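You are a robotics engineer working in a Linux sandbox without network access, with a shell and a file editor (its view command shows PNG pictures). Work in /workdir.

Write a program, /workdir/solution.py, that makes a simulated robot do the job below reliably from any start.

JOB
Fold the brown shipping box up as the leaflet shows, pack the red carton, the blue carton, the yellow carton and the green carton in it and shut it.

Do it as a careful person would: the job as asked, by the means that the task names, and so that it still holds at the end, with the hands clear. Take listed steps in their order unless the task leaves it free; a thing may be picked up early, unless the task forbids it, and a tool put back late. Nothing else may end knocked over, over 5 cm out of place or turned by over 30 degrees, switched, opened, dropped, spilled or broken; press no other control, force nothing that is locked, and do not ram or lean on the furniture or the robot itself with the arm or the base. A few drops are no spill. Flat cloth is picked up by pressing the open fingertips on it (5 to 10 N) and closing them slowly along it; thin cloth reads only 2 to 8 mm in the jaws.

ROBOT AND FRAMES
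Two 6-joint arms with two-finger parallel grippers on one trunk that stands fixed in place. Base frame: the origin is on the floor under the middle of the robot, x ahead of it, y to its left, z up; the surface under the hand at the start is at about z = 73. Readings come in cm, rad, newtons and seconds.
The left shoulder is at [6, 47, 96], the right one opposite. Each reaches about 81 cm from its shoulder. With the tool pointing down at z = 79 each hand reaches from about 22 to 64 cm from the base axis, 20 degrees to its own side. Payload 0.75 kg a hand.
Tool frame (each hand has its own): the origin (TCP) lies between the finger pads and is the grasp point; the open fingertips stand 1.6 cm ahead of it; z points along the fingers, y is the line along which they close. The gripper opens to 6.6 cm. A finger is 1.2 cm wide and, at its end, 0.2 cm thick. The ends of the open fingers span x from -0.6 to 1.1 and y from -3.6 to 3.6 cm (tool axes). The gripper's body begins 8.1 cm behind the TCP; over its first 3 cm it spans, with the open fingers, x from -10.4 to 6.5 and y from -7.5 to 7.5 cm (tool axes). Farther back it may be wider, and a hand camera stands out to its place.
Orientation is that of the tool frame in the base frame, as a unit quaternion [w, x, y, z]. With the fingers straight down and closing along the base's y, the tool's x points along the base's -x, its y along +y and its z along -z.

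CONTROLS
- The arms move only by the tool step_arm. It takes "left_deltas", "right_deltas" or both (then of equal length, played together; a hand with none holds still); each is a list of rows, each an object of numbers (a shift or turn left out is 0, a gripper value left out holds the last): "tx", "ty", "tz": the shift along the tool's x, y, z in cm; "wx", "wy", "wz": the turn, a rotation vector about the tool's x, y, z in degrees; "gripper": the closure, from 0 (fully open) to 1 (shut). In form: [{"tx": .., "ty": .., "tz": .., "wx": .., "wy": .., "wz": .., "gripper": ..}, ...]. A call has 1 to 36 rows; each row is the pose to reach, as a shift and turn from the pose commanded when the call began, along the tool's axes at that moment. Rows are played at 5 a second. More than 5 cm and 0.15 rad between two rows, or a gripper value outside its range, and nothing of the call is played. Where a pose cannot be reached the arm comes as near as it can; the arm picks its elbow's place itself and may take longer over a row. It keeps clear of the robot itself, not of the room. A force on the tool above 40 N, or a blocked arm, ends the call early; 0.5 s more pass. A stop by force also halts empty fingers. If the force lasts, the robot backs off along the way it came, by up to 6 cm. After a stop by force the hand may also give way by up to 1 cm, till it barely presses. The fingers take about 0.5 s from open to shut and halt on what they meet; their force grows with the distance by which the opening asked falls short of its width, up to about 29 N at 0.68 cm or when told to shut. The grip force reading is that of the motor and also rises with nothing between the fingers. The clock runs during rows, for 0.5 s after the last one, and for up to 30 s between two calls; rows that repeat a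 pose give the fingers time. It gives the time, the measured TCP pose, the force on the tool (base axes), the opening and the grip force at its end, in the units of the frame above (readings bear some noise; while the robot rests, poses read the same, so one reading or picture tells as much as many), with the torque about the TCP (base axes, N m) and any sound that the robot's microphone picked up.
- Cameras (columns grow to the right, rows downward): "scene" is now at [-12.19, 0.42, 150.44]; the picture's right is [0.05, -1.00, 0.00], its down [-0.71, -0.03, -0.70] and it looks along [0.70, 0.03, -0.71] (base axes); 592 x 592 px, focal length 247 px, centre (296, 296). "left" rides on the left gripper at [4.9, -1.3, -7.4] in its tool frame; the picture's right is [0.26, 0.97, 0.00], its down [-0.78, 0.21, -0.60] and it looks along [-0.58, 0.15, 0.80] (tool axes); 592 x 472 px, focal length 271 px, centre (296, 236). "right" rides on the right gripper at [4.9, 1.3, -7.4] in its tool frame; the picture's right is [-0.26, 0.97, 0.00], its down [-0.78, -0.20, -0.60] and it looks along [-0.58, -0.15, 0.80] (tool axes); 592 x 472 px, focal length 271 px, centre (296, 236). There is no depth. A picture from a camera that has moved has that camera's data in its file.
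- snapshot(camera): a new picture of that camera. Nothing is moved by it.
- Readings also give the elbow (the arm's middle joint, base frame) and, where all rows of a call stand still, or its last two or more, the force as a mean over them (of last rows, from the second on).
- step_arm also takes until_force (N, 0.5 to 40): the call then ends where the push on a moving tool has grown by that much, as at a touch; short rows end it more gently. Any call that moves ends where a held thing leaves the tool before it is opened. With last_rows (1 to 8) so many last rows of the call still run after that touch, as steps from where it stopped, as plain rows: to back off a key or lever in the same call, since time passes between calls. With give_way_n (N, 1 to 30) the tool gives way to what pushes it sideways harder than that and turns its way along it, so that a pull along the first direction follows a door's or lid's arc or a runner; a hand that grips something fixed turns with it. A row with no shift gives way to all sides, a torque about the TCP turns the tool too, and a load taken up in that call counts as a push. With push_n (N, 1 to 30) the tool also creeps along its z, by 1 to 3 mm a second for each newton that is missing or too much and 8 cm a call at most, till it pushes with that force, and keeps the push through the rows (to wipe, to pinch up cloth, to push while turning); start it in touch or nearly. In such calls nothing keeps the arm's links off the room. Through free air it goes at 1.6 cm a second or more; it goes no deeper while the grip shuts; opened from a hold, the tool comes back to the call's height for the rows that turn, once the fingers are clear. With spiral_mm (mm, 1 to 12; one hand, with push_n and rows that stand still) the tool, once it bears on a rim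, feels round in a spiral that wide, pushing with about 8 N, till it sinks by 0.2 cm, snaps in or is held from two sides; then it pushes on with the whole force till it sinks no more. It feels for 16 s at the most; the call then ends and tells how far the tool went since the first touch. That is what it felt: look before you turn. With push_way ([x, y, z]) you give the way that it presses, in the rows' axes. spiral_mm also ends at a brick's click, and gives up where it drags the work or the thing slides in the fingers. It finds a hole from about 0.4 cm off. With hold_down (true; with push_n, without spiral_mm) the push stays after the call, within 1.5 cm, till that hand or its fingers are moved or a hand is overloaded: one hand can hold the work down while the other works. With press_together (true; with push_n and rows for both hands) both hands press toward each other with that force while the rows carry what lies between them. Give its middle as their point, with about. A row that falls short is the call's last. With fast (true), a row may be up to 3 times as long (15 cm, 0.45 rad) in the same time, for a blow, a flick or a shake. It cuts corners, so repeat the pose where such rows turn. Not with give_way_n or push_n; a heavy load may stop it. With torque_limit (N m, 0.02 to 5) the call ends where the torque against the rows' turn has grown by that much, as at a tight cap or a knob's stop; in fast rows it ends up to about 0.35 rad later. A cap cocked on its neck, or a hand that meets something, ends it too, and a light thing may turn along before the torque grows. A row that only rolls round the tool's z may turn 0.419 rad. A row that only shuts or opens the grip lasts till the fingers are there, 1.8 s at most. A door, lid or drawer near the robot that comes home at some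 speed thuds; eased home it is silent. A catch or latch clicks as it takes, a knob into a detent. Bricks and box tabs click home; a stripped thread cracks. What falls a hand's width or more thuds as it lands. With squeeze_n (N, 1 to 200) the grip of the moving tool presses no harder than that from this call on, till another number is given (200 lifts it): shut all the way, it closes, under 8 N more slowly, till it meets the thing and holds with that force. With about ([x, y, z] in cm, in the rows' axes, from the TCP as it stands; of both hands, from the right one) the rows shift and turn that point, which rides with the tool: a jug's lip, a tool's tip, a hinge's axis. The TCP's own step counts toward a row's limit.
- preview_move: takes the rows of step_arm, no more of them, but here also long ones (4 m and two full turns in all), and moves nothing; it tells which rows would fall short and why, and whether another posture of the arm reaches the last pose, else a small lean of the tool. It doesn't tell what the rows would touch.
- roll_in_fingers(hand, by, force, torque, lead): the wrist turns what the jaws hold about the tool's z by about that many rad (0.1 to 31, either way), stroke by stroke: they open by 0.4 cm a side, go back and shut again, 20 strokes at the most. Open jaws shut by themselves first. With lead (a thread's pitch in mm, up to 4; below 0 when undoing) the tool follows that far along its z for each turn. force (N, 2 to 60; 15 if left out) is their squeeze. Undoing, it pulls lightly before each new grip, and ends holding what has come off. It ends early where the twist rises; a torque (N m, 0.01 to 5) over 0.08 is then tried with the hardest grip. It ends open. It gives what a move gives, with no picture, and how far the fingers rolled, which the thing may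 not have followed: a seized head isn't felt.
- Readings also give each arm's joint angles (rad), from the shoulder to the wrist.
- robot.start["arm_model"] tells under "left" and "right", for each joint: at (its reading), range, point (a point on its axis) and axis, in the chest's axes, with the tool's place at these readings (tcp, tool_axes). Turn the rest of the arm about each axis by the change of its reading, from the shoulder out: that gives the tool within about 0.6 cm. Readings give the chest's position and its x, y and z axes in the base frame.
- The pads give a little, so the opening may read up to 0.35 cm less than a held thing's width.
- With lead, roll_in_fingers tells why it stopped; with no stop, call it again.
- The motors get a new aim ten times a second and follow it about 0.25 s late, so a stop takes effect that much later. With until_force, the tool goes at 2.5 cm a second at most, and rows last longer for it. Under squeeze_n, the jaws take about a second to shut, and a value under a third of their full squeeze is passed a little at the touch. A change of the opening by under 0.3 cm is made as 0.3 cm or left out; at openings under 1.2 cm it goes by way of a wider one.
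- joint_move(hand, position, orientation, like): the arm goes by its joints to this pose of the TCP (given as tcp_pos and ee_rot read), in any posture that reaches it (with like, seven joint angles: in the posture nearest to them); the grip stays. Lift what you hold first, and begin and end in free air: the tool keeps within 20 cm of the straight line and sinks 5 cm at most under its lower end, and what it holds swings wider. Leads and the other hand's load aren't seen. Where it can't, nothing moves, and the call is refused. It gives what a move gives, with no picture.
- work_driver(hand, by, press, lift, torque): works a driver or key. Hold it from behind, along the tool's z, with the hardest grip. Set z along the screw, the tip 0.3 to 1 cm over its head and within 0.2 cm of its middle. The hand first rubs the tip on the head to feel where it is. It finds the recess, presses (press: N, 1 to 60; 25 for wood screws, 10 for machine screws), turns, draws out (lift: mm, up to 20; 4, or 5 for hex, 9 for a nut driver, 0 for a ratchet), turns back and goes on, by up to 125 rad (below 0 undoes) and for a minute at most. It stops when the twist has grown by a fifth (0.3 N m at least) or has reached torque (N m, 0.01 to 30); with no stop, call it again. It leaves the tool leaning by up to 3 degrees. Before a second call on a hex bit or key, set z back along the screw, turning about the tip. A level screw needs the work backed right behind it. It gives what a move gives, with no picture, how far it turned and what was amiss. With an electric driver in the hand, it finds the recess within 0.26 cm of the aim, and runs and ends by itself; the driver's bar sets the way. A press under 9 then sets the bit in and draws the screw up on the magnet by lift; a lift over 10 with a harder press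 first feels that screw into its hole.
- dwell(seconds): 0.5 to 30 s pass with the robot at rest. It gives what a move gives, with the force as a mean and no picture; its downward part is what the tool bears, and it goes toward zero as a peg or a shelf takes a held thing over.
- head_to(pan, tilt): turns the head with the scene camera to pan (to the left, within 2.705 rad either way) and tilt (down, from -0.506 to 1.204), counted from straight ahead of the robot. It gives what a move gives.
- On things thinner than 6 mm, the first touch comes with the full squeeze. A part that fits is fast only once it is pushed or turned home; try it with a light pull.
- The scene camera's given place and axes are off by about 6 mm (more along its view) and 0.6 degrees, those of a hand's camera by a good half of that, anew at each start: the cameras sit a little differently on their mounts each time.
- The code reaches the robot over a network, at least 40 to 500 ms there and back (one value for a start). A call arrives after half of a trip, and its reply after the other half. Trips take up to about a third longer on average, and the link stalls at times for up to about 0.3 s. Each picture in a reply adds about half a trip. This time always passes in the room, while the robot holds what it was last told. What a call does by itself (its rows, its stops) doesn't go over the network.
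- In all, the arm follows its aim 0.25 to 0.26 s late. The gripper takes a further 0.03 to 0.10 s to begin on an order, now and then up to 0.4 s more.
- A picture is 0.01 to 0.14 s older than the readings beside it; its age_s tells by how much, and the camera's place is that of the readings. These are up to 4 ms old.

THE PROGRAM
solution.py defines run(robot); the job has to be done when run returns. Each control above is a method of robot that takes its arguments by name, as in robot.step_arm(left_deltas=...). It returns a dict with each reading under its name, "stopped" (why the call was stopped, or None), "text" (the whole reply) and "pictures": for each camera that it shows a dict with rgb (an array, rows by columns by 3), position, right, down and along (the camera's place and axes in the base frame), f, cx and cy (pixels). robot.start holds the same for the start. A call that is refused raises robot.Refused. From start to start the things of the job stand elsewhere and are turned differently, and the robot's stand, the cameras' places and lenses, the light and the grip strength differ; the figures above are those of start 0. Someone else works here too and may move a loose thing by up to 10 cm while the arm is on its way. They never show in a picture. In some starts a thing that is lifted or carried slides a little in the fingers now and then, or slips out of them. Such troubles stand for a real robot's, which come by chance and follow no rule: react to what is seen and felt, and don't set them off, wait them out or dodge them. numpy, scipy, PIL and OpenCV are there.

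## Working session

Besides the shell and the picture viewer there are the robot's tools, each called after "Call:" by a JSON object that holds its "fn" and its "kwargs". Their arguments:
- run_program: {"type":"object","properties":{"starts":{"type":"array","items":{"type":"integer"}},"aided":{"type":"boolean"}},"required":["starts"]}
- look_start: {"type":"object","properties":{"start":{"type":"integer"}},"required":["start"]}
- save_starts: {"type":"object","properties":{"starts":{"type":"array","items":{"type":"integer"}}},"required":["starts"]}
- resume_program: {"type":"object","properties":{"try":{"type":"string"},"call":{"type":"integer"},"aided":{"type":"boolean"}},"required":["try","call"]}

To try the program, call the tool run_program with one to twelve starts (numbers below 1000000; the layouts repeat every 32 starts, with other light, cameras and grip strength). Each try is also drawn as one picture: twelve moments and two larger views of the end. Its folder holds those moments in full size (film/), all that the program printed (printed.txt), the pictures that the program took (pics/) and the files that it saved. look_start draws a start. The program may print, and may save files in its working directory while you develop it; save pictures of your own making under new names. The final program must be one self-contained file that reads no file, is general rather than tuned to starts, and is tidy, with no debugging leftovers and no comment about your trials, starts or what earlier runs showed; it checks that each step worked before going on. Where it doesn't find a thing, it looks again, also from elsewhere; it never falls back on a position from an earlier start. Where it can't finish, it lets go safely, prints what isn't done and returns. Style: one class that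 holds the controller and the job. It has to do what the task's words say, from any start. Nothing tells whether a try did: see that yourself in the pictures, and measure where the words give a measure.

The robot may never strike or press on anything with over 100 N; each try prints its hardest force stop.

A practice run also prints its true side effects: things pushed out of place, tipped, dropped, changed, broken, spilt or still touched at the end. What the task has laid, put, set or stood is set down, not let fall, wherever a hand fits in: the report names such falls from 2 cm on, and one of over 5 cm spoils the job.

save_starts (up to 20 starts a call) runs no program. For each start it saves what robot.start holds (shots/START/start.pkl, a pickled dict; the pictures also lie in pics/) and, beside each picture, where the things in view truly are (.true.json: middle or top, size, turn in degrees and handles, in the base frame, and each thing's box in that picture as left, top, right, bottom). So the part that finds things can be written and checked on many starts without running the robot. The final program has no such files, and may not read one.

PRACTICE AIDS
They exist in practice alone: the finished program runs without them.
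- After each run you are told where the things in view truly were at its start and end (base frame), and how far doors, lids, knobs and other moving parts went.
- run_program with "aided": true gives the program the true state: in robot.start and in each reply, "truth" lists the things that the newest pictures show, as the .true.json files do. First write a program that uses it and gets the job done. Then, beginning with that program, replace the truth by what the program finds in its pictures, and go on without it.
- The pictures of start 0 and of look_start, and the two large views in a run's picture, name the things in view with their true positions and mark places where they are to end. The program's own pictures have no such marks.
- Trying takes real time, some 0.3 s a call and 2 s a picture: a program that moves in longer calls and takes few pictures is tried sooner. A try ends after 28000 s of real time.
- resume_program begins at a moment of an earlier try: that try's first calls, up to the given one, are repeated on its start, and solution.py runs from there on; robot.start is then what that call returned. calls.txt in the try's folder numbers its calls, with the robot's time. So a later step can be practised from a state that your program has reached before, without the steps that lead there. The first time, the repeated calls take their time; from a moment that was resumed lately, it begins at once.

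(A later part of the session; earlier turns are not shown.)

```bash
cd /workdir && cat src/1head.py src/2arm.py
```

```text
"""Folds a flat shipping box up, packs four cartons in it and shuts it.

Lengths are in cm and angles in degrees, but for those of the joints. Poses are given in the box's
frame: its origin is on the table under the middle of the box's floor, X points to the side wall
nearer to the robot, Y to the lid and Z up. The frame is a mirrored one where the lid lies to the
robot's left, so the same moves serve either way. The "fore" hand is the one at the front wall, the
"rear" hand the one at the lid.

One Kalman filter holds the errors of the joint readings and camera mounts, the box's place and the
angle of each crease. It is fed with the outline of the card against the table.
"""
import re
from collections import namedtuple
from contextlib import suppress
from functools import partial
from itertools import cycle
from types import SimpleNamespace

import cv2
import numpy as np
from scipy.optimize import minimize
from scipy.spatial import cKDTree
from scipy.spatial.transform import Rotation

X, Y, Z = np.eye(3)
TABLE = 73.0
HANDS = ("left", "right")
JOINTS = [0, 1, 3, 4, 5, 6]
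JAW = 6.6
TIP = np.array([0.43, 0, 1.6])  # middle of the fingers' ends in the tool frame
TIP_HALF_WIDTH = 0.55
LEAD = np.array([[3, 6.5, 2.5, 3, 4, 3.5], [-3, -5, -12.5, -3, -4, -3.5]]) / 1000  # rad that a joint trails, either way
LEAD_PER_REACH = np.outer([-0.245, -0.83], np.eye(6)[1]) / 1000
STIFFNESS = np.array([200, 270, 270, 60, 75, 40])  # N m per rad

Pose = namedtuple("Pose", "tip tool gap push", defaults=(JAW, np.zeros(3)))
Panel = namedtuple("Panel", "parent hinge out pieces")


def unit(vector):
    return np.asarray(vector) / np.linalg.norm(vector)


def cos_sin(degrees):
    return np.cos(np.radians(degrees)), np.sin(np.radians(degrees))


def bearing(x, y):
    return np.degrees(np.arctan2(y, x))


def turn(vector):
    """The rotation matrix of a rotation vector."""
    angle = np.sqrt(vector @ vector)
    if angle < 1e-12:
        return np.eye(3)
    x, y, z = vector / angle
    skew = np.array([[0, -z, y], [z, 0, -x], [-y, x, 0]])
    return np.eye(3) + np.sin(angle) * skew + (1 - np.cos(angle)) * (skew @ skew)


def about(axis, degrees):
    return turn(unit(axis) * np.radians(degrees))


def spin(start, end):
    """The rotation vector from one set of axes to another, along the first."""
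    return Rotation.from_matrix(start.T @ end).as_rotvec()


def frame(z, x):
    z = unit(z)
    x = unit(x - z * (x @ z))
    return np.column_stack([x, np.cross(z, x), z])


def twist(axis, point):
    return np.concatenate([axis, np.cross(point, axis)], axis=-1)


def posed(point, along, side, style, gap=JAW, push=np.zeros(3)):
    """Fingers that reach along one direction to a point and close across it and the side direction.

    style is (lean, flip): the hand leans toward the side, and has its camera there if flip is 1.
    """
    c, s = cos_sin(style[0])
    tool = frame(along * c - side * s, style[1] * (side * c + along * s))
    return Pose(point - along * TIP_HALF_WIDTH * abs(s), tool, gap, push)


def jaw(hinge, out, side, style, x, z, tilt, gap, down=0, inward=0, squeeze=0, finger=1):
    """Jaws across a crease, the outer (1) or inner (-1) fingertip x outside it and z above it."""
    c, s = cos_sin(tilt)
    point = hinge + out * x + Z * z - finger * (out * c + Z * s) * gap / 2
    return posed(point, out * s - Z * c, side, style, max(0, gap - squeeze), -down * Z - inward * out)


def moved(pose, shift):
    return pose._replace(tip=pose.tip + shift)


def swung(pose, point, axis, degrees):
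    rotation = about(axis, degrees)
    return pose._replace(tip=point + rotation @ (pose.tip - point), tool=rotation @ pose.tool)


def pressed(pose, force):
    return pose._replace(push=-force * Z)


def between(start, end, share):
    tool = start.tool @ turn(share * spin(start.tool, end.tool))
    tip, gap, push = (a + share * (b - a) for a, b in
                      ((start.tip, end.tip), (start.gap, end.gap), (start.push, end.push)))
    return Pose(tip, tool, gap, push)


def shares(pairs, step, swing):
    """Where to divide the lines between pairs of poses so that no part of any is too long."""
    count = max(max(np.linalg.norm(end.tip - start.tip) / step, np.linalg.norm(spin(start.tool, end.tool)) / swing,
                    np.linalg.norm(end.push - start.push) / 5) for start, end in pairs)
    return np.linspace(0, 1, 2 + int(count - 1e-3))[1:]


def styles(*leans, flips=(1, -1)):
    return [(lean, flip) for lean in leans for flip in flips]


def block(x, y, depth):
    spans = [np.linspace(a, b, int(abs(b - a) / 1.6) + 2) for a, b in (x, y, (-depth[0], -depth[1]))]
    grid = np.array(np.meshgrid(*spans)).reshape(3, -1).T
    return grid[((grid == grid.min(0)) | (grid == grid.max(0))).any(1)]


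BODY = np.vstack([block((-3.4, 2.6), (-7.5, 7.5), (9, 11.5)), block((-10.8, 2.6), (-3.2, 3.2), (11, 16)),
                  block((2.6, 6.1), (-3, 3), (8.5, 11.5)), block((-3.7, 2.9), (-3.3, 3.3), (16, 24))])
FINGER = np.array([[i * (TIP_HALF_WIDTH + 0.31 * min(d, 7)), j * (0.2 + 0.38 * min(d, 7)), -d]
                   for d in np.arange(0, 9, 0.8) for i in (-1, 0, 1) for j in (0, 1)])
FINGER_OUTLINE = np.array([[1.12, 1.35, -3], [0.52, 0, 0], [-0.52, 0, 0], [-1.51, 0.26, -3]])


def hull(pose):
    """Points on the outside of a gripper."""
    finger = FINGER + pose.gap / 2 * Y
    return pose.tip + np.vstack([finger, finger * [1, -1, 1], BODY]) @ pose.tool.T


def ground(eye, points):
    """Where the lines of sight through these points meet the table's plane."""
    return eye + (points - eye) * (eye[2] - TABLE) / np.maximum(eye[2] - points[:, 2:], 1)


def is_over_table(points):
    return (abs(points[:, :2] - [46, 0]) < [26, 56]).all(1)


def mirrored(outline):
    return [(-x, y) for x, y in outline[::-1]]


def whole(half):
    return half + mirrored(half)


CARD = 0.3
HALF_LENGTH, HALF_WIDTH, WALL, LID, FLAP, WING = 9.65, 8.15, 4.78, 15.3, 3.95, 3.8
TAB = [(3.5, -17.9), (3.7, -18.25), (6.8, -18.25), (7, -17.9)]
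PANELS = {
    "floor": Panel(None, (0, 0), None, [whole([(9.65, -8.15), (9.65, 8.15)])]),
    "front": Panel("floor", (0, -8.15), -Y, [whole([(9.8, -12.95), (9.8, -8.15)])]),
    "top": Panel("front", (0, -12.95), -Y, [whole([(9.3, -13.65), (9.3, -12.95)])]),
    "inner": Panel("top", (0, -13.65), -Y, [whole([(9.05, -17.95), (9.3, -13.65)]), TAB, mirrored(TAB)]),
    "back": Panel("floor", (0, 8.15), Y, [whole([(9.8, 8.15), (9.8, 12.95)])]),
    "lid": Panel("back", (0, 12.95), Y, [whole([(9.2, 12.95), (9.2, 28.25)])]),
    "flap": Panel("lid", (0, 28.25), Y, [whole([(8.6, 28.25), (7.45, 32.2)])]),
    "near wall": Panel("floor", (9.65, 0), X, [[(9.65, -7.8), (14.43, -7.8), (14.43, 7.8), (9.65, 7.8)]]),
    "near front ear": Panel("near wall", (12, -7.8), -Y,
                            [[(10, -7.8), (10, -13.52), (13.2, -13.52), (14.22, -11.55), (14.25, -7.8)]]),
    "near back ear": Panel("near wall", (12, 7.8), Y,
                           [[(14.25, 7.8), (14.25, 11.4), (13.15, 13.35), (10, 13.35), (10, 7.8)]]),
    "near wing": Panel("lid", (9.2, 21.5), X, [[(9.2, 13.3), (9.7, 13.6), (10.6, 14.3), (11.5, 15.3),
                                                (12.3, 16.6), (13, 18.05), (13, 26.1), (9.2, 27.7)]]),
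}
PANELS.update({
    name.replace("near", "far"): Panel(p.parent.replace("near", "far"), (-p.hinge[0], p.hinge[1]),
                                       p.out * [-1, 1, 1], [mirrored(p.pieces[0])])
    for name, p in PANELS.items() if "near" in name})
CREASES = list(PANELS)[1:]
SIDE_WALLS = ("near wall", "far wall")
EARS = ("near front ear", "far front ear", "near back ear", "far back ear")


def panel_frames(angles):
    """For each panel, the rotation and shift that take it from the flat blank to where it stands."""
    frames = {"floor": (np.eye(3), np.zeros(3))}
    for name in CREASES:
        panel = PANELS[name]
        rotation, shift = frames[panel.parent]
        hinge, fold = np.array([*panel.hinge, CARD / 2]), about(np.cross(panel.out, Z), angles[name])
        frames[name] = rotation @ fold, shift + rotation @ (hinge - fold @ hinge)
    return frames


def lineage(name):
    return [name] + lineage(PANELS[name].parent) if name != "floor" else []


def prism(outline, height):
    return np.array([(x, y, z) for z in (0, height) for x, y in outline], float)


CARTONS = {"red": (4.4, 4.4, 2.4), "blue": (5.6, 3.8, 2.4), "yellow": (6.0, 3.4, 1.8), "green": (7.8, 2.8, 2.2)}
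WALL_LEANS = (22, 26, 18, 42, 34, 10, 0, 50)
SLOTS = {"red": (-3.4, 2.6), "blue": (3, 2.8), "yellow": (-4.3, -2.9), "green": (3.5, -3)}  # nearer, to the left
TABLE_COLOUR = np.array([0.85, 1, 0.87])

# Places (x, y, yaw) of the box at which the arms can reach what they work on
FLAT_SPOT = np.array([42.5, 3, 180])
WALL_SPOT = np.array([39, 6.5, 180])
EAR_SPOT = np.array([37.3, 0.6, 177])
FRONT_SPOT = np.array([39, 2, 178])
LID_SPOT = np.array([40, 9, 176])
FOLD_SPOTS = {"far wing": np.array([40, 6, 155]), "near wing": np.array([46, 5, 180]), "flap": np.array([40, 4, 182])}
SWEEP_SPOT = np.array([40, 4, 182])
PACK_SPOT = np.array([37.5, 0.5, 180])
SHUT_SPOT = np.array([39.7, 14.7, 183])

# Where each unknown stands in the filter's state
OFFSET = {"left": slice(0, 6), "right": slice(6, 12)}
MOUNT = {"left": slice(12, 18), "right": slice(18, 24), "scene": slice(24, 30)}
JITTER = slice(30, 36)
PLACE = slice(36, 39)
ANGLE = {name: 39 + k for k, name in enumerate(CREASES)}
FIRST_DOUBT = np.array([0.05] * 12 + ([0.25, 0.25, 0.45] + [0.005] * 3) * 2 + [0.5, 0.5, 0.9] + [0.01] * 3
                       + [0.04] * 3 + [0.0015] * 3 + [20, 20, 50] + [0.3] * len(CREASES))


class BoxPacker:
    """The controller and the job."""

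    def __init__(self, robot):
        self.robot = robot
        self.reading = robot.start
        self.state = np.zeros(len(FIRST_DOUBT))
        self.spread = np.diag(FIRST_DOUBT ** 2)
        self.mirror, self.fore, self.rear = 1, "left", "right"
        self.model = {hand: self.arm_model(hand) for hand in HANDS}
        self.sent = {hand: self.read_pose(hand) for hand in HANDS}
        self.aim = {hand: self.joints(hand) for hand in HANDS}
        self.gap = {hand: self.width(hand) for hand in HANDS}
        self.push = {hand: np.zeros(3) for hand in HANDS}
        self.heading = {hand: np.zeros(6) for hand in HANDS}
        self.adrift = set(HANDS)
        self.mount = {hand: self.camera_mount(hand) for hand in HANDS}
        self.balance = {name: self.white_balance(picture) for name, picture in robot.start["pictures"].items()}
        self.holding = {}
        self.cartons = {}
        self.clicks = 0
        self.locked = ()

    # Readings and frames

    def ask(self, control, **arguments):
        """Calls one of the robot's controls, and counts the clicks that it heard."""
        reply = getattr(self.robot, control)(**arguments)
        self.clicks += sum(line.count("click") for line in re.findall(r"heard:.*", reply["text"]))
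        return reply

    def read_pose(self, hand):
        w, x, y, z = self.reading[hand + "_ee_rot"]
        return np.array(self.reading[hand + "_tcp_pos"]), Rotation.from_quat([x, y, z, w]).as_matrix()

    def joints(self, hand):
        return np.array(self.reading[hand + "_joint angles"])[JOINTS]

    def width(self, hand):
        return self.reading[hand + "_gripper_width"]

    def other(self, hand):
        return HANDS[hand == "left"]

    def own_side(self, hand):
        return -Y if hand == self.fore else Y

    def angle(self, name):
        return self.state[ANGLE[name]]

    def angles(self, **changed):
        return {name: self.angle(name) for name in CREASES} | changed

    def box_frame(self, place=None):
        """Origin and axes of the box's frame; a place is (x, y, yaw) as if the lid lay to the right."""
        x, y, yaw = self.state[PLACE] if place is None else place
        return np.array([x, self.mirror * y, TABLE]), about(Z, yaw) * [[1], [self.mirror], [1]]

    def to_base(self, pose, place=None):
        origin, axes = self.box_frame(place)
        return Pose(origin + axes @ pose.tip, axes @ pose.tool * [1, self.mirror, 1], pose.gap, axes @ pose.push)

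    def to_box(self, pose):
        origin, axes = self.box_frame()
        return Pose((pose.tip - origin) @ axes, axes.T @ pose.tool * [1, self.mirror, 1], pose.gap, pose.push @ axes)

    def aimed(self, hand):
        tip, tool = self.forward(hand, self.aim[hand] + self.state[OFFSET[hand]])[:2]
        return self.to_box(Pose(tip, tool, self.gap[hand], self.push[hand]))

    def reached(self, hand):
        tip, tool = self.forward(hand, self.joints(hand) + self.state[OFFSET[hand]])[:2]
        return self.to_box(Pose(tip, tool, self.width(hand)))

    # Kinematics, in the base frame

    def arm_model(self, hand):
        given, chest = self.robot.start["arm_model"][hand], np.array(self.robot.start["chest position"])
        tool = Rotation.from_matrix(np.array(given["tool_axes"]).T).as_matrix()
        return SimpleNamespace(
            at=np.array(given["at"])[JOINTS], range=np.array(given["range"])[JOINTS],
            points=np.array(given["point"])[JOINTS] + chest, axes=[unit(given["axis"][j]) for j in JOINTS],
            tip=np.array(given["tcp"]) + chest + tool @ TIP, tool=tool)

    def forward(self, hand, q):
        """The fingertips' place, the tool's axes and the Jacobian."""
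        model, rotation, shift, axes, points = self.model[hand], np.eye(3), np.zeros(3), [], []
        for axis, point, angle in zip(model.axes, model.points, q - model.at):
            axes.append(rotation @ axis)
            points.append(rotation @ point + shift)
            rotation = rotation @ turn(axis * angle)
            shift = points[-1] - rotation @ point
        tip = rotation @ model.tip + shift
        return tip, rotation @ model.tool, np.hstack([np.cross(axes, tip - np.array(points)), axes]).T

    def limits(self, hand):
        low, high = (self.model[hand].range + self.state[OFFSET[hand], None] + [0.04, -0.04]).T
        low[2], low[4] = 0.25, 0.05  # off the straight elbow and the straight wrist
        return low, high

    def inverse(self, hand, pose, q):
        """Joint angles near q for a pose, and their slack, which is below 0 where it is out of reach."""
        low, high = self.limits(hand)
        weight = np.array([1, 1, 1, 10, 10, 10])
        for _ in range(30):
            tip, tool, jacobian = self.forward(hand, q)
            error = np.concatenate([pose.tip - tip, tool @ spin(tool, pose.tool)]) * weight
            if np.linalg.norm(error) < 0.01:
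                return q, min((q - low).min(), (high - q).min())
            jacobian = jacobian * weight[:, None]
            step = np.linalg.solve(jacobian.T @ jacobian + 0.1 * np.eye(6), jacobian.T @ error)
            q = np.clip(q + step * min(1, 0.4 / abs(step).max()), low, high)
        return q, -np.linalg.norm(error)

    def posture(self, hand, pose):
        model, found = self.model[hand], []
        wrist, home = pose.tip - 21 * pose.tool[:, 2] - model.points[0], model.points[4] - model.points[0]
        waist = model.at[0] + np.radians(bearing(*wrist[:2]) - bearing(*home[:2])) * model.axes[0][2]
        for forearm in (0, 1.3, -1.3):
            q = np.array([waist, 0.7, 1.4, forearm, 1.0, 0])
            x = self.forward(hand, q)[1].T @ pose.tool[:, 0]
            q[5] = np.arctan2(x[1], x[0]) * np.sign(model.axes[5] @ model.tool[:, 2])
            found.append(self.inverse(hand, pose, q))
            if found[-1][1] >= 0:
                break
        return max(found, key=lambda result: result[1])

    def trunk_gap(self, hand, q, gap):
        """How far the gripper keeps from the robot's trunk, by the readings that the robot goes by."""
        points = hull(Pose(*self.forward(hand, q - self.state[OFFSET[hand]])[:2], gap))
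        return np.maximum(points[:, 0] - 18, points[:, 2] - 83.2).min()

    # Moving

    def room(self, hand, way, neighbour=None):
        """The least slack along a way: in the joints, and to the trunk, the table and the other hand."""
        way = [self.to_base(pose) for pose in way]
        others = cKDTree(hull(self.to_base(neighbour or self.aimed(self.other(hand)))))
        q, least = self.posture(hand, way[0])
        for start, end in zip(way[:1] + way, way):
            for share in shares([(pressed(start, 0), pressed(end, 0))], 4, 0.2):
                if least < 0:
                    return least
                pose = between(start, end, share)
                q, slack = self.inverse(hand, pose, q)
                points = hull(pose)
                least = min(least, slack, self.trunk_gap(hand, q, pose.gap) / 3,
                            (points[-len(BODY):, 2].min() - TABLE) / 3,
                            (others.query(points, distance_upper_bound=6)[0].min() - 1.5) / 8)
        return least

    def choose(self, hand, way, options, enough=0.2, neighbour=None):
        """The first option whose way leaves enough room, else the roomiest."""
        rooms = []
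        for option in options:
            rooms.append(self.room(hand, way(option), neighbour))
            if rooms[-1] > enough:
                break
        if max(rooms) < 0:
            raise RuntimeError(f"the {hand} hand has no room")
        return options[int(np.argmax(rooms))]

    def move(self, ways, step=2.2, swing=0.1, **options):
        """Takes each hand in straight lines through its poses, both in step."""
        last = {hand: self.aimed(hand) for hand in ways}
        q = {hand: self.aim[hand] + self.state[OFFSET[hand]] for hand in ways}
        rows = {hand: [] for hand in ways}
        for k in range(max(map(len, ways.values()))):
            goal = {hand: way[min(k, len(way) - 1)] for hand, way in ways.items()}
            for share in shares([(last[hand], goal[hand]) for hand in ways], step, swing):
                for hand in ways:
                    pose = self.to_base(between(last[hand], goal[hand], share))
                    q[hand], slack = self.inverse(hand, pose, q[hand])
                    if slack < -0.4:
                        raise RuntimeError(f"the {hand} hand cannot reach that far")
                    rows[hand].append((q[hand], 0 if goal[hand].gap == 0 and pose.gap < 0.8 else pose.gap, pose.push))
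            last = goal
        self.play(rows, **options)

    def go(self, hand, *way, **options):
        self.move({hand: list(way)}, **options)

    def command(self, hand, q, gap, push):
        """The TCP pose to ask for: ahead of the joints' friction, and as far beyond as the push needs."""
        aim = q - self.state[OFFSET[hand]]
        self.heading[hand] = np.clip(self.heading[hand] + (aim - self.aim[hand]) / 0.002, -1, 1)
        self.aim[hand], self.gap[hand], self.push[hand] = aim, gap, push
        tip, tool, jacobian = self.forward(hand, q)
        reach = np.hypot(*(tip - 15 * tool[:, 2] - self.model[hand].points[0])[:2])
        rising, falling = LEAD + LEAD_PER_REACH * reach
        lead = (rising + falling + self.heading[hand] * (rising - falling)) / 2
        bend = push @ jacobian[:3] / 100 / STIFFNESS
        tip, tool = self.forward(hand, aim + lead + bend)[:2]
        return Pose(tip - tool @ TIP, tool, gap)

    def delta(self, hand, pose):
        place, tool = self.sent[hand]
        closure = np.clip(round(20 - 20 * pose.gap / JAW) / 20, 0, 1)
        values = [*(pose.tip - place) @ tool, *np.degrees(spin(tool, pose.tool)), closure]
        return dict(zip(("tx", "ty", "tz", "wx", "wy", "wz", "gripper"), map(float, values)))

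    def play(self, rows, **options):
        """Sends rows of (joint angles, gap, push). Card that slips out of the jaws is no reason to stop."""
        queue, last = {hand: [] for hand in rows}, {hand: Pose(*self.sent[hand]) for hand in rows}
        for step in zip(*rows.values()):
            goal = {hand: self.command(hand, *row) for hand, row in zip(rows, step)}
            limits = (14, 0.42) if "fast" in options else (4.8, 0.14)
            for share in shares([(last[hand], goal[hand]) for hand in rows], *limits):
                for hand in rows:
                    queue[hand].append(between(last[hand], goal[hand], share)._replace(gap=goal[hand].gap))
            last = goal
        while any(queue.values()):
            deltas = {hand + "_deltas": [self.delta(hand, pose) for pose in way[:36]] for hand, way in queue.items()}
            try:
                self.reading = self.ask("step_arm", **deltas, **options)
            except self.robot.Refused as refusal:
                self.halt(f"a move was refused: {refusal}")
            stop = self.reading["stopped"] or ""
            shortfalls = re.findall(r"short by ([\d.]+) cm and ([\d.]+) rad", self.reading["text"])
            if stop or shortfalls:
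                self.adrift = set(HANDS)
            if "left the tool" in stop:
                done, count = int(re.search(r"row (\d+)", stop).group(1)) - 1, max(map(len, queue.values()))
                for hand in HANDS:
                    rest = queue.get(hand, [Pose(*self.sent[hand], self.gap[hand])] * count)[done:]
                    self.sent[hand] = self.read_pose(hand)
                    queue[hand] = [between(Pose(*self.sent[hand], rest[0].gap), rest[0], 0.5)] + rest
            elif stop:
                self.sent = {hand: self.read_pose(hand) for hand in HANDS}
                self.halt(stop)
            else:
                self.sent.update({hand: way[:36][-1][:2] for hand, way in queue.items()})
                queue = {hand: way[36:] for hand, way in queue.items()}
                if any(float(shift) > 1.2 or float(angle) > 0.15 for shift, angle in shortfalls):
                    self.halt("a pose was out of reach")

    def halt(self, reason):
        for hand in HANDS:
            self.aim[hand], self.push[hand], self.heading[hand] = self.joints(hand), np.zeros(3), np.zeros(6)
        raise RuntimeError(reason)

    def anchor(self, hand):
        """Rows count from the commanded pose, which a stop leaves uncertain; a joint move sets it anew."""
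        if hand in self.adrift:
            place, tool = self.sent[hand]
            with suppress(self.robot.Refused):
                self.reading = self.ask(
                    "joint_move", hand=hand, position=place.tolist(), like=list(self.reading[hand + "_joint angles"]),
                    orientation=np.roll(Rotation.from_matrix(tool).as_quat(), 1).tolist())
                self.adrift.remove(hand)

    def wait(self, seconds):
        self.reading = self.ask("dwell", seconds=seconds)

    def arc(self, hand, start, end):
        """Rows that go by the joints from one pose to another, and not below the line between them."""
        start, end = self.to_base(start), self.to_base(end)
        first, reach = self.inverse(hand, start, self.aim[hand] + self.state[OFFSET[hand]])
        final, slack = self.posture(hand, end)
        if min(reach, slack) < -0.2:
            return []
        rows, last = [], start
        for share in np.linspace(0, 1, 161)[1:]:
            q, line = first + share * (final - first), between(start, end, share)
            pose = Pose(*self.forward(hand, q)[:2])
            if (share == 1 or np.linalg.norm(pose.tip - last.tip) > 3.5
                    or np.linalg.norm(spin(last.tool, pose.tool)) > 0.14):
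                last = pose
                q = self.inverse(hand, moved(pose, max(0, line.tip[2] - pose.tip[2]) * Z), q)[0]
                rows.append((q, line.gap, np.zeros(3)))
        return rows

    def card_points(self):
        origin, axes = self.box_frame()
        points = []
        for name, (rotation, shift) in panel_frames(self.angles()).items():
            corners = prism(PANELS[name].pieces[0], CARD)
            (x0, y0, _), (x1, y1, _) = corners.min(0), corners.max(0)
            points.append(block((x0, x1), (y0, y1), (0, -CARD)) @ rotation.T + shift)
        return origin + np.vstack(points) @ axes.T

    def travel(self, hand, goal):
        """Goes through free air to a pose, on the lowest level that clears the box and the other hand."""
        obstacles = cKDTree(np.vstack([self.card_points(), hull(self.to_base(self.aimed(self.other(hand))))]))

        def clearance(q, gap, _):
            points = hull(Pose(*self.forward(hand, q)[:2], gap))
            return min(obstacles.query(points, distance_upper_bound=5)[0].min(), self.trunk_gap(hand, q, gap) + 1.5,
                       points[-len(BODY):, 2].min() - TABLE, 2.5)

        here, routes = pressed(self.aimed(hand), 0), []
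        for level in (8, 12, 17, 23, 29):
            start, end = (moved(pose, max(0, level - pose.tip[2]) * Z) for pose in (here, goal))
            rows = self.arc(hand, start, end)
            if rows:
                routes.append((min(clearance(*row) for row in rows), start, rows))
                if routes[-1][0] >= 2.5:
                    break
        if not routes:
            raise RuntimeError(f"the {hand} hand finds no way")
        _, start, rows = max(routes, key=lambda route: route[0])
        if start.tip[2] > here.tip[2] + 0.5:
            self.go(hand, start)
        self.anchor(hand)
        self.play({hand: rows + rows[-1:]}, squeeze_n=200, fast=True)
        if np.linalg.norm(self.aimed(hand).tip - goal.tip) > 0.1:
            self.go(hand, goal)

    def park(self, hand):
        left = 1 if hand == "left" else -1
        goal = self.to_box(Pose(np.array([30, 33 * left, TABLE + 19]), frame(-Z, left * Y)))
        if np.linalg.norm(self.aimed(hand).tip - goal.tip) > 3:
            self.travel(hand, goal)
```

```bash
cd /workdir && cat src/3eye.py src/4look.py
```

```text
    # Pictures

    def camera_mount(self, hand):
        picture = self.robot.start["pictures"][hand]
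        tip, tool = self.forward(hand, self.joints(hand))[:2]
        return (picture["position"] - tip) @ tool, tool.T @ frame(picture["along"], np.array(picture["right"]))

    @staticmethod
    def white_balance(picture):
        """Gains that give the table its usual green."""
        table = np.array([(x, y, TABLE) for x in range(28, 58) for y in range(-45, 46)]) - picture["position"]
        local = table @ np.column_stack([picture["right"], picture["down"], picture["along"]])
        centre = np.array([picture["cx"], picture["cy"]])
        pixels = local[:, :2] / np.maximum(local[:, 2:], 1) * picture["f"]
        columns, rows = (pixels[(abs(pixels) < centre - 1).all(1)] + centre).astype(int).T
        colours = cv2.blur(picture["rgb"], (5, 5))[rows, columns].astype(float)
        colours = colours[(abs(colours.sum(1) - 360) < 180) & (colours[:, 0] < 0.97 * colours[:, 1])]
        return TABLE_COLOUR / np.median(colours / colours[:, 1:2], 0) if len(colours) > 50 else np.ones(3)

    def develop(self, name, picture):
        """A picture with what is needed to measure in it; its card image is 1 on card and -1 on the table."""
        rgb = cv2.GaussianBlur((picture["rgb"] * self.balance[name]).astype(np.float32), (0, 0), 0.7)
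        total = rgb.sum(2)
        hue = (rgb[..., 0] - rgb[..., 1]) / (total + 30)
        card = (hue + np.interp(total, (540, 700), (0, 0.02))) * np.interp(total, (500, 600, 680), (20, 35, 70))
        shot = SimpleNamespace(name=name, rgb=rgb, card=np.clip(card, -1.3, 1.3).astype(np.float32), f=picture["f"],
                               centre=np.array([picture["cx"], picture["cy"]]) - 0.5)
        if name == "scene":
            shot.mount = np.array(picture["position"]), frame(picture["along"], np.array(picture["right"]))
            return shot
        shot.mount, shot.joints, shot.gap = self.mount[name], self.joints(name), self.width(name)
        tip, tool = self.forward(name, shot.joints + self.state[OFFSET[name]])[:2]
        view, fingers = self.view(shot, self.state), np.zeros(total.shape, np.uint8)
        for side in (1, -1):
            pixels = view.project(tip + ((FINGER + shot.gap / 2 * Y) * [1, side, 1]) @ tool.T)
            cv2.fillConvexPoly(fingers, cv2.convexHull(pixels.astype(np.int32)), 1)
        shot.card[cv2.dilate(fingers, np.ones((7, 7))) > 0] = 0
        return shot

    def snap(self, name):
        return self.develop(name, self.ask("snapshot", camera=name)["pictures"][name])

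    def view(self, shot, state):
        """Where the camera was, and the twist by which each unknown moves it."""
        (place, axes), twists = shot.mount, np.zeros((len(state), 6))
        if shot.name in HANDS:
            tip, tool, jacobian = self.forward(shot.name, shot.joints + state[OFFSET[shot.name]])
            place, axes = tip + tool @ place, tool @ axes
            twists[OFFSET[shot.name]] = twist(jacobian[3:].T, tip) + np.hstack([np.zeros((6, 3)), jacobian[:3].T])
        error = state[MOUNT[shot.name]] + state[JITTER]
        place, axes = place + axes @ error[:3], axes @ turn(error[3:])
        twists[MOUNT[shot.name]] = twists[JITTER] = np.vstack([np.hstack([np.zeros((3, 3)), axes.T]),
                                                               twist(axes.T, place)])

        def project(points):
            local = (points - place) @ axes
            return local[..., :2] / np.maximum(local[..., 2:], 0.5) * shot.f + shot.centre

        return SimpleNamespace(place=place, axes=axes, twists=twists, project=project)

    def solids(self, state):
        """The pieces of card as (panel, corners) in the base frame, and the twist by which each unknown moves them."""
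        origin, axes = self.box_frame(state[PLACE])
        frames = panel_frames({name: state[k] for name, k in ANGLE.items()})
        twists = np.zeros((len(state), 6))
        twists[PLACE] = [0, 0, 0, 1, 0, 0], [0, 0, 0, 0, self.mirror, 0], twist(np.radians(self.mirror) * Z, origin)
        for name, k in ANGLE.items():
            panel, (rotation, shift) = PANELS[name], frames[name]
            twists[k] = twist(np.radians(self.mirror) * axes @ rotation @ np.cross(panel.out, Z),
                              origin + axes @ (rotation @ [*panel.hinge, CARD / 2] + shift))
        return [(name, origin + (prism(piece, CARD) @ frames[name][0].T + frames[name][1]) @ axes.T)
                for name, panel in PANELS.items() for piece in panel.pieces], twists

    @staticmethod
    def cover(solids, project, shape):
        mask = np.zeros(shape, np.uint8)
        for _, corners in solids:
            cv2.fillConvexPoly(mask, cv2.convexHull((project(corners) * 16).astype(np.int32)), 1, shift=4)
        return mask

    def box_outline(self, shot, view, state):
        """Points on the box's silhouette, their tangents, and the twists and signs by which the unknowns move them."""
        solids, twists = self.solids(state)
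        points, tangents, signs = [], [], []
        for name, corners in solids:
            sign = np.zeros(len(state))
            sign[:PLACE.start], sign[PLACE], sign[[ANGLE[crease] for crease in lineage(name)]] = -1, 1, 1
            ring = corners[cv2.convexHull(view.project(corners).astype(np.float32), returnPoints=False)[:, 0]]
            for start, end in zip(ring, np.roll(ring, -1, 0)):
                length = np.linalg.norm(end - start)
                for along in np.arange(0.3, length - 0.2, 0.4):
                    points.append(start + (end - start) * along / length)
                    tangents.append((end - start) / length)
                    signs.append(sign)
        points, tangents, signs = np.array(points), np.array(tangents), np.array(signs)
        pixels, normals = self.normals(view, points, tangents)
        mask = self.cover(solids, view.project, shot.card.shape)
        free = ~self.sample(mask, pixels, normals, np.array([2, 3.5, 5])).any(1)
        free &= ((points - view.place) @ view.axes[:, 2] > 4) & (abs(pixels - shot.centre) < shot.centre - 3).all(1)
        return points[free], tangents[free], twists + view.twists, signs[free]

    def finger_outline(self, shot, view, state):
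        tip, tool = self.forward(shot.name, shot.joints + state[OFFSET[shot.name]])[:2]
        points, tangents = [], []
        for side in (1, -1):
            corners = tip + ((FINGER_OUTLINE + shot.gap / 2 * Y) * [1, side, 1]) @ tool.T
            for start, end in zip(corners, corners[1:]):
                points.extend(start + share * (end - start) for share in np.linspace(0.15, 0.85, 10))
                tangents.extend([unit(end - start) * -side] * 10)
        signs = np.zeros((len(points), len(state)))
        signs[:, MOUNT[shot.name]] = -1
        return np.array(points), np.array(tangents), view.twists, signs

    @staticmethod
    def normals(view, points, tangents):
        pixels = view.project(points)
        ahead = view.project(points + 0.01 * tangents) - pixels
        return pixels, ahead[:, ::-1] * [1, -1] / (np.linalg.norm(ahead, axis=1)[:, None] + 1e-9)

    @staticmethod
    def sample(image, pixels, normals, steps):
        grid = (pixels[:, None] + steps[:, None] * normals[:, None]).astype(np.float32)
        return cv2.remap(image, grid[..., 0], grid[..., 1], cv2.INTER_LINEAR)

    def edges(self, image, is_edge, pixels, normals, reach):
        """How far along each normal, within reach, the image steps down; NaN where it does not."""
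        steps = np.arange(-np.ceil(reach.max()) - 4, reach.max() + 5, 0.5)
        line = self.sample(image, pixels, normals, steps)
        drop, steps = line[:, 4:-8] - line[:, 8:-4], steps[6:-6]
        merit = drop * is_edge(line[:, :-12], line[:, 12:]) * np.maximum(0, 1 - (steps / (reach[:, None] + 0.5)) ** 4)
        best, rows = np.clip(merit.argmax(1), 1, len(steps) - 2), np.arange(len(line))
        before, peak, after = (drop[rows, best + k] for k in (-1, 0, 1))
        fine = np.clip((before - after) / np.minimum(before - 2 * peak + after, -1e-6) / 4, -0.5, 0.5)
        return np.where(merit.max(1) > 0, steps[best] + fine, np.nan)

    def conflict(self, shot, pixels, normals, over_table):
        """At how many points of an outline the picture shows no card at all, or the same card on both sides."""
        card, rgb = (self.sample(image, pixels, normals, np.array([-4, 4])) for image in (shot.card, shot.rgb))
        alike = abs(rgb[:, 0] - rgb[:, 1]).max(1) < 0.15 * rgb[:, 0, 0]
        return int(((card.max(1) < -0.6) | (card.min(1) > 0.6) & alike & over_table).sum())

    def match(self, shot, state, outline, image, is_edge, reaches):
        """An iterated Kalman update that draws an outline onto the image's edges, starting from a guess."""
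        prior = np.linalg.inv(self.spread)
        fit = SimpleNamespace(state=state, spread=self.spread, support=0, conflict=0)
        for limit in reaches:
            view = self.view(shot, fit.state)
            points, tangents, twists, signs = outline(shot, view, fit.state)
            if len(points) < 5:
                break
            pixels, normals = self.normals(view, points, tangents)
            scale = shot.f / ((points - view.place) @ view.axes[:, 2])
            slope = np.c_[normals, -(normals * (pixels - shot.centre)).sum(1) / shot.f] @ view.axes.T * scale[:, None]
            jacobian = np.hstack([np.cross(points, slope), slope]) @ twists.T * signs
            doubt = np.sqrt((jacobian @ self.spread * jacobian).sum(1))
            reach = np.minimum(limit * scale, 4 * doubt) + 1.5
            offsets = self.edges(image, is_edge, pixels, normals, reach)
            found = ~np.isnan(offsets)
            jacobian, offsets, noise = jacobian[found], offsets[found], (0.2 + reach / 6)[found]
            step = np.zeros(len(state))
            for wide in (3, 2, 1, 1):
                weight = 1 / (1 + ((offsets - jacobian @ step) / (wide * noise)) ** 2) / (3 * noise) ** 2
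                fit.spread = np.linalg.inv(prior + jacobian.T @ (jacobian * weight[:, None]))
                step = fit.spread @ (jacobian.T @ (weight * offsets) - prior @ (fit.state - self.state))
            fit.state = fit.state + step
            fit.support = int((abs(offsets - jacobian @ step) < 1.5 * noise).sum())
            fit.conflict = self.conflict(shot, pixels, normals, is_over_table(ground(view.place, points)))
        return fit

    def accept(self, fit):
        self.state, self.spread = fit.state, (fit.spread + fit.spread.T) / 2
        self.state[JITTER], self.spread[JITTER], self.spread[:, JITTER] = 0, 0, 0
        self.loosen(JITTER, FIRST_DOUBT[JITTER])

    def loosen(self, where, doubt):
        added = np.zeros(len(self.state))
        added[where] = np.square(doubt)
        self.spread += np.diag(added)

    def expect(self, name, angle, doubt=6):
        """Sets what a crease's angle should be after it was worked on."""
        self.state[ANGLE[name]], self.spread[ANGLE[name]], self.spread[:, ANGLE[name]] = angle, 0, 0
        self.loosen(ANGLE[name], doubt)

    def match_fingers(self, shot):
        """Finds how a hand's camera sits on its mount from where it sees the fingertips."""
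        fit = self.match(shot, self.state.copy(), self.finger_outline, -shot.rgb.mean(2),
                         lambda inside, outside: (inside > 0.6 * outside) & (inside > -110) & (inside > outside + 20),
                         (0.9, 0.6, 0.35, 0.2, 0.1, 0.05, 0.02))
        if fit.support >= 30:
            self.accept(fit)

    def match_box(self, shot, state):
        return self.match(shot, state, self.box_outline, shot.card,
                          lambda inside, outside: (inside > 0.4) & (outside < -0.4), (2.5, 1.6, 1, 0.6, 0.35, 0.2, 0.15))

    def search(self, shot, state, span, turns):
        """The place, within a span and these turns of a guess, where the box's silhouette covers the most card."""
        view, size = self.view(shot, state), 42
        centre = self.box_frame(state[PLACE])[0]
        steps = np.arange(-size - span, size + span + 1)
        grid = centre + np.dstack([*np.meshgrid(steps, steps), np.zeros((len(steps),) * 2)])
        pixels = view.project(grid).astype(np.float32)
        seen = cv2.remap(np.sign(shot.card) * (abs(shot.card) > 0.5), pixels[..., 0], pixels[..., 1], cv2.INTER_LINEAR)

        def shadow(corners):
            return (ground(view.place, corners) - centre)[:, :2] + size

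        results = []
        for degrees in turns:
            guess = state.copy()
            guess[PLACE] += 0, 0, degrees
            mask = self.cover(self.solids(guess)[0], shadow, (2 * size + 1,) * 2)
            pattern = 2.0 * mask - cv2.dilate(mask, np.ones((7, 7)))
            _, score, _, (x, y) = cv2.minMaxLoc(cv2.matchTemplate(seen, pattern.astype(np.float32), cv2.TM_CCORR))
            guess[PLACE] += x - span, self.mirror * (y - span), 0
            results.append((score, guess))
        return max(results, key=lambda result: result[0])

    def scan(self, shots, state, name):
        """The state with the angle of one crease at which the silhouette covers the most card."""
        views, results = [self.view(shot, state) for shot in shots], []
        for angle in [state[ANGLE[name]], *range(-36 if "ear" in name else 0, 112, 4)]:
            guess = state.copy()
            guess[ANGLE[name]] = angle
            solids = self.solids(guess)[0]
            area = sum(shot.card[self.cover(solids, view.project, shot.card.shape) > 0].sum()
                       * ((view.place[2] - TABLE) / shot.f) ** 2 for shot, view in zip(shots, views))
            results.append((area - abs(angle - state[ANGLE[name]]) / 30, guess))
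        return max(results, key=lambda result: result[0])[1]

    # Looking for the box

    def viewing(self, hand, eye, target, toward):
        """The pose with the hand's camera at eye, mounted toward a direction, and the target clear of the fingers."""
        (origin, axes), (place, mount) = self.box_frame(), self.mount[hand]
        tool = frame(axes @ np.subtract(target, eye), axes @ toward) @ frame(mount @ [0, -0.28, 1], X).T
        return self.to_box(Pose(origin + axes @ eye - tool @ place, tool))

    def take_view(self, hand, target, eye, towards=(-X, X)):
        """Brings the hand's camera as near to eye as it gets."""
        home = self.to_box(Pose(self.model[hand].points[0], np.eye(3))).tip - eye
        poses = [self.viewing(hand, eye + nearer * unit(home * [0.3, 1, 0]), target, toward)
                 for nearer in (0, 5, 10, 15, 21) for toward in (*towards, -self.own_side(hand))]
        self.travel(hand, self.choose(hand, lambda pose: [pose], poses, 0.1))

    @staticmethod
    def is_sound(fit):
        return fit.support >= 35 and fit.conflict <= 3 + 0.15 * fit.support

    def match_creases(self, shot, state, creases):
        """Fits the box where these creases may have any angle."""
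        spread = self.spread.copy()
        for name in creases:
            state = self.scan([shot], state, name)
            self.loosen(ANGLE[name], 3 + abs(state[ANGLE[name]] - self.angle(name)))
        fit, self.spread = self.match_box(shot, state), spread
        return fit

    def measure(self, shot, *creases, span=12):
        """Measures the box in a picture, with a search if it is not where expected; tells if it was found.

        A bend at the lid's crease looks much like one at the back wall's, so several are tried.
        """
        spread = self.spread.copy()
        bends = np.outer((0, 20, -20, 45, -45) if "lid" in creases else (0,), np.eye(len(spread))[ANGLE["lid"]])
        for searching in (False, True):
            state = self.state.copy()
            if searching:
                self.loosen(PLACE, np.array([0.4, 0.4, 1.2]) * span)
                state = self.search(shot, state, span, np.arange(-3, 3.1, 1 / 3) * span)[1]
            fits = [self.match_creases(shot, guess, creases) for guess in state + bends if guess[ANGLE["lid"]] > -12]
            fit = max(fits, key=lambda fit: fit.support - 2 * fit.conflict)
            if self.is_sound(fit):
                self.accept(fit)
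                return True
        self.spread = spread
        return False

    def observe(self, camera, *creases, span=12):
        return self.measure(self.snap(camera), *creases, span=span)

    def survey(self, hand, *creases, x=0, y=0):
        """Measures the box from above after it was touched, from elsewhere too if need be."""
        self.loosen(PLACE, (0.6, 0.6, 2))
        for name in set(CREASES) - set(self.locked):
            self.loosen(ANGLE[name], 1.8 if abs(self.angle(name)) > 5 else 0.3)
        eye = y * Y + 34 * Z + ("lid" in creases) * (12 * X + 6 * Y)
        for aside in (np.zeros(3), 7 * Y + 5 * Z, -7 * Y + 5 * Z):
            self.take_view(hand, x * X + y * Y, eye + aside)
            shot = self.snap(hand)
            if self.measure(shot, *creases):
                for name in set(creases) & set(SIDE_WALLS):
                    self.gauge_wall(shot, name)
                return
            self.park(hand)
            self.observe("scene", *creases, span=16)
        raise RuntimeError("the box is not seen")

    def gauge_wall(self, shot, name):
        """A low side wall takes a second view, as its edge hardly moves in the first; a steep one may bend its ears."""
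        if self.angle(name) > 70:
            self.measure(shot, *(ear for ear in CREASES if PANELS[ear].parent == name))
        elif self.angle(name) < 55:
            self.take_view(shot.name, 5 * PANELS[name].out, 16 * X + 30 * Z)
            shots = self.snap(shot.name), shot
            self.expect(name, self.scan(shots, self.state, name)[ANGLE[name]])
            for shot in shots:
                self.measure(shot)

    def approach(self, hand, way, options, enough=0.2, neighbour=None):
        """Chooses how to go about a way, travels to its first pose and checks from there that the box has stayed."""
        option = self.choose(hand, way, options, enough, neighbour)
        self.travel(hand, way(option)[0])
        for camera in (hand, "scene"):
            self.loosen(PLACE, (0.12, 0.12, 0.3))
            fit = self.match_box(self.snap(camera), self.state.copy())
            if fit.conflict > 8 + 0.28 * fit.support:
                raise RuntimeError("the box is not where it was")
            self.accept(fit)
            if fit.support >= 20:
                break
        return option

    def find_blank(self, shot):
        """Finds the flat blank anywhere on the table, with its lid to either side."""
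        found = []
        for self.mirror in (1, -1):
            self.state[PLACE] = 42, 0, 180
            found.append((*self.search(shot, self.state, 28, range(-88, 89, 4)), self.mirror))
        _, self.state, self.mirror = max(found, key=lambda result: result[0])
        self.fore, self.rear = HANDS[::self.mirror]
        fit = self.match_box(shot, self.state.copy())
        if self.is_sound(fit):
            self.accept(fit)
        return self.is_sound(fit)

    def look_round(self, hand):
        """Feeds the filter with views of the flat blank from several postures, and tells how many were of use."""
        own, used = self.own_side(hand), 0
        middle = 7 * Y + 8 * own
        for target, eye, toward in ((0 * X, 36 * Z, X), (0 * X, 4 * own + 34 * Z, -X),
                                    (6 * own, 6 * own + 27 * Z, -own), (-4 * X, 5 * X + 16 * own + 27 * Z, own),
                                    (4 * X, -10 * X + 9 * own + 28 * Z, X), (0 * X, 10 * X + 28 * Z, -X + own)):
            self.take_view(hand, middle + target, middle + eye, (toward,))
            shot = self.snap(hand)
            self.match_fingers(shot)
            fit = self.match_box(shot, self.search(shot, self.state, 8, range(-9, 10, 3))[1])
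            if self.is_sound(fit):
                self.accept(fit)
                used += 1
        self.park(hand)
        return used

    def calibrate(self):
        """Learns the errors of both arms and all cameras from the flat blank, and again if it was moved meanwhile."""
        for hand in HANDS:
            self.park(hand)
        for _ in range(3):
            self.state, self.spread = np.zeros(len(FIRST_DOUBT)), np.diag(FIRST_DOUBT ** 2)
            for hand in HANDS:
                self.match_fingers(self.develop(hand, self.robot.start["pictures"][hand]))
            before = self.snap("scene")
            if not self.find_blank(before) and not any(self.find_blank(self.snap(hand)) for hand in HANDS):
                raise RuntimeError("the flat box is not seen")
            if all(self.look_round(hand) >= 3 for hand in HANDS) and all(
                    self.is_sound(self.match_box(shot, self.state.copy())) for shot in (before, self.snap("scene"))):
                return
        raise RuntimeError("the views of the flat box do not agree")

    # Looking for the cartons

    def spot_carton(self, shot, name):
        """The best match of a carton in a picture, as (overlap, (x, y, yaw) in the base frame)."""
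        red, green, blue = shot.rgb.transpose(2, 0, 1)
        colour = {"red": np.minimum(red - green, red - 2 * green + blue) / 0.3,
                  "blue": (blue - np.maximum(red, green)) / 0.17,
                  "yellow": np.minimum(2 * green - red - blue, 0.6 * (red - blue)) / 0.2,
                  "green": np.minimum(green - red, 1.6 * (green - blue)) / 0.28}[name]
        mask = (colour > shot.rgb.max(2) + 20).astype(np.uint8)
        mask = cv2.morphologyEx(mask, cv2.MORPH_CLOSE, np.ones((3, 3) if shot.name == "scene" else (7, 7)))
        view, (length, width, height) = self.view(shot, self.state), CARTONS[name]
        corners = prism(whole([(length / 2, -width / 2), (length / 2, width / 2)]), height)
        best = 0, None
        for contour in cv2.findContours(mask, cv2.RETR_EXTERNAL, cv2.CHAIN_APPROX_NONE)[0]:
            blob = cv2.convexHull((contour + np.array([[-0.4, 0], [0.4, 0], [0, -0.4], [0, 0.4]]))
                                  .reshape(-1, 2).astype(np.float32))
            ray = view.axes @ [*(contour[:, 0].mean(0) - shot.centre) / shot.f, 1]
            x, y, _ = view.place + ray * (TABLE + height / 2 - view.place[2]) / min(ray[2], -0.01)

            def mismatch(place, blob=blob):
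                outline = cv2.convexHull(view.project(corners @ about(Z, 20 * place[2]).T + [*place[:2], TABLE])
                                         .astype(np.float32))
                shared = cv2.intersectConvexConvex(outline, blob)[0]
                return 1 - shared / (cv2.contourArea(outline) + cv2.contourArea(blob) - shared)

            if len(contour) < 12 or not (15 < x < 78 and abs(y) < 68):
                continue
            guess = min((np.array([x, y, yaw / 20]) for yaw in range(0, 180, 15)), key=mismatch)
            if mismatch(guess) < 0.6:
                result = minimize(mismatch, guess, method="Nelder-Mead", options=dict(
                    initial_simplex=guess + 0.4 * np.eye(4, 3), xatol=0.02, fatol=0.002))
                if 1 - result.fun > best[0]:
                    best = 1 - result.fun, result.x * [1, 1, 20]
        return best

    def note_cartons(self, shot, names, least=0.72):
        """Notes the places of those cartons that a picture shows, and gives their names."""
        matches = {name: self.spot_carton(shot, name) for name in names}
        seen = {name: place for name, (overlap, place) in matches.items() if overlap > least}
        self.cartons.update(seen)
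        return set(seen)

    def find_cartons(self, names):
        missing = set(names) - self.note_cartons(self.snap("scene"), names)
        for x, y in ((42, 34), (56, 28), (32, 42), (40, 12), (56, 44)):
            for hand in HANDS:
                if missing and hand not in self.holding:
                    target = self.to_box(Pose(np.array([x, y if hand == "left" else -y, TABLE]), np.eye(3))).tip
                    self.take_view(hand, target, target + 34 * Z + (x - 40) / 2 * X, (X, -X))
                    missing -= self.note_cartons(self.snap(hand), missing, 0.66)
                    self.park(hand)
        if missing:
            raise RuntimeError(f"the {missing.pop()} carton is not seen")
```

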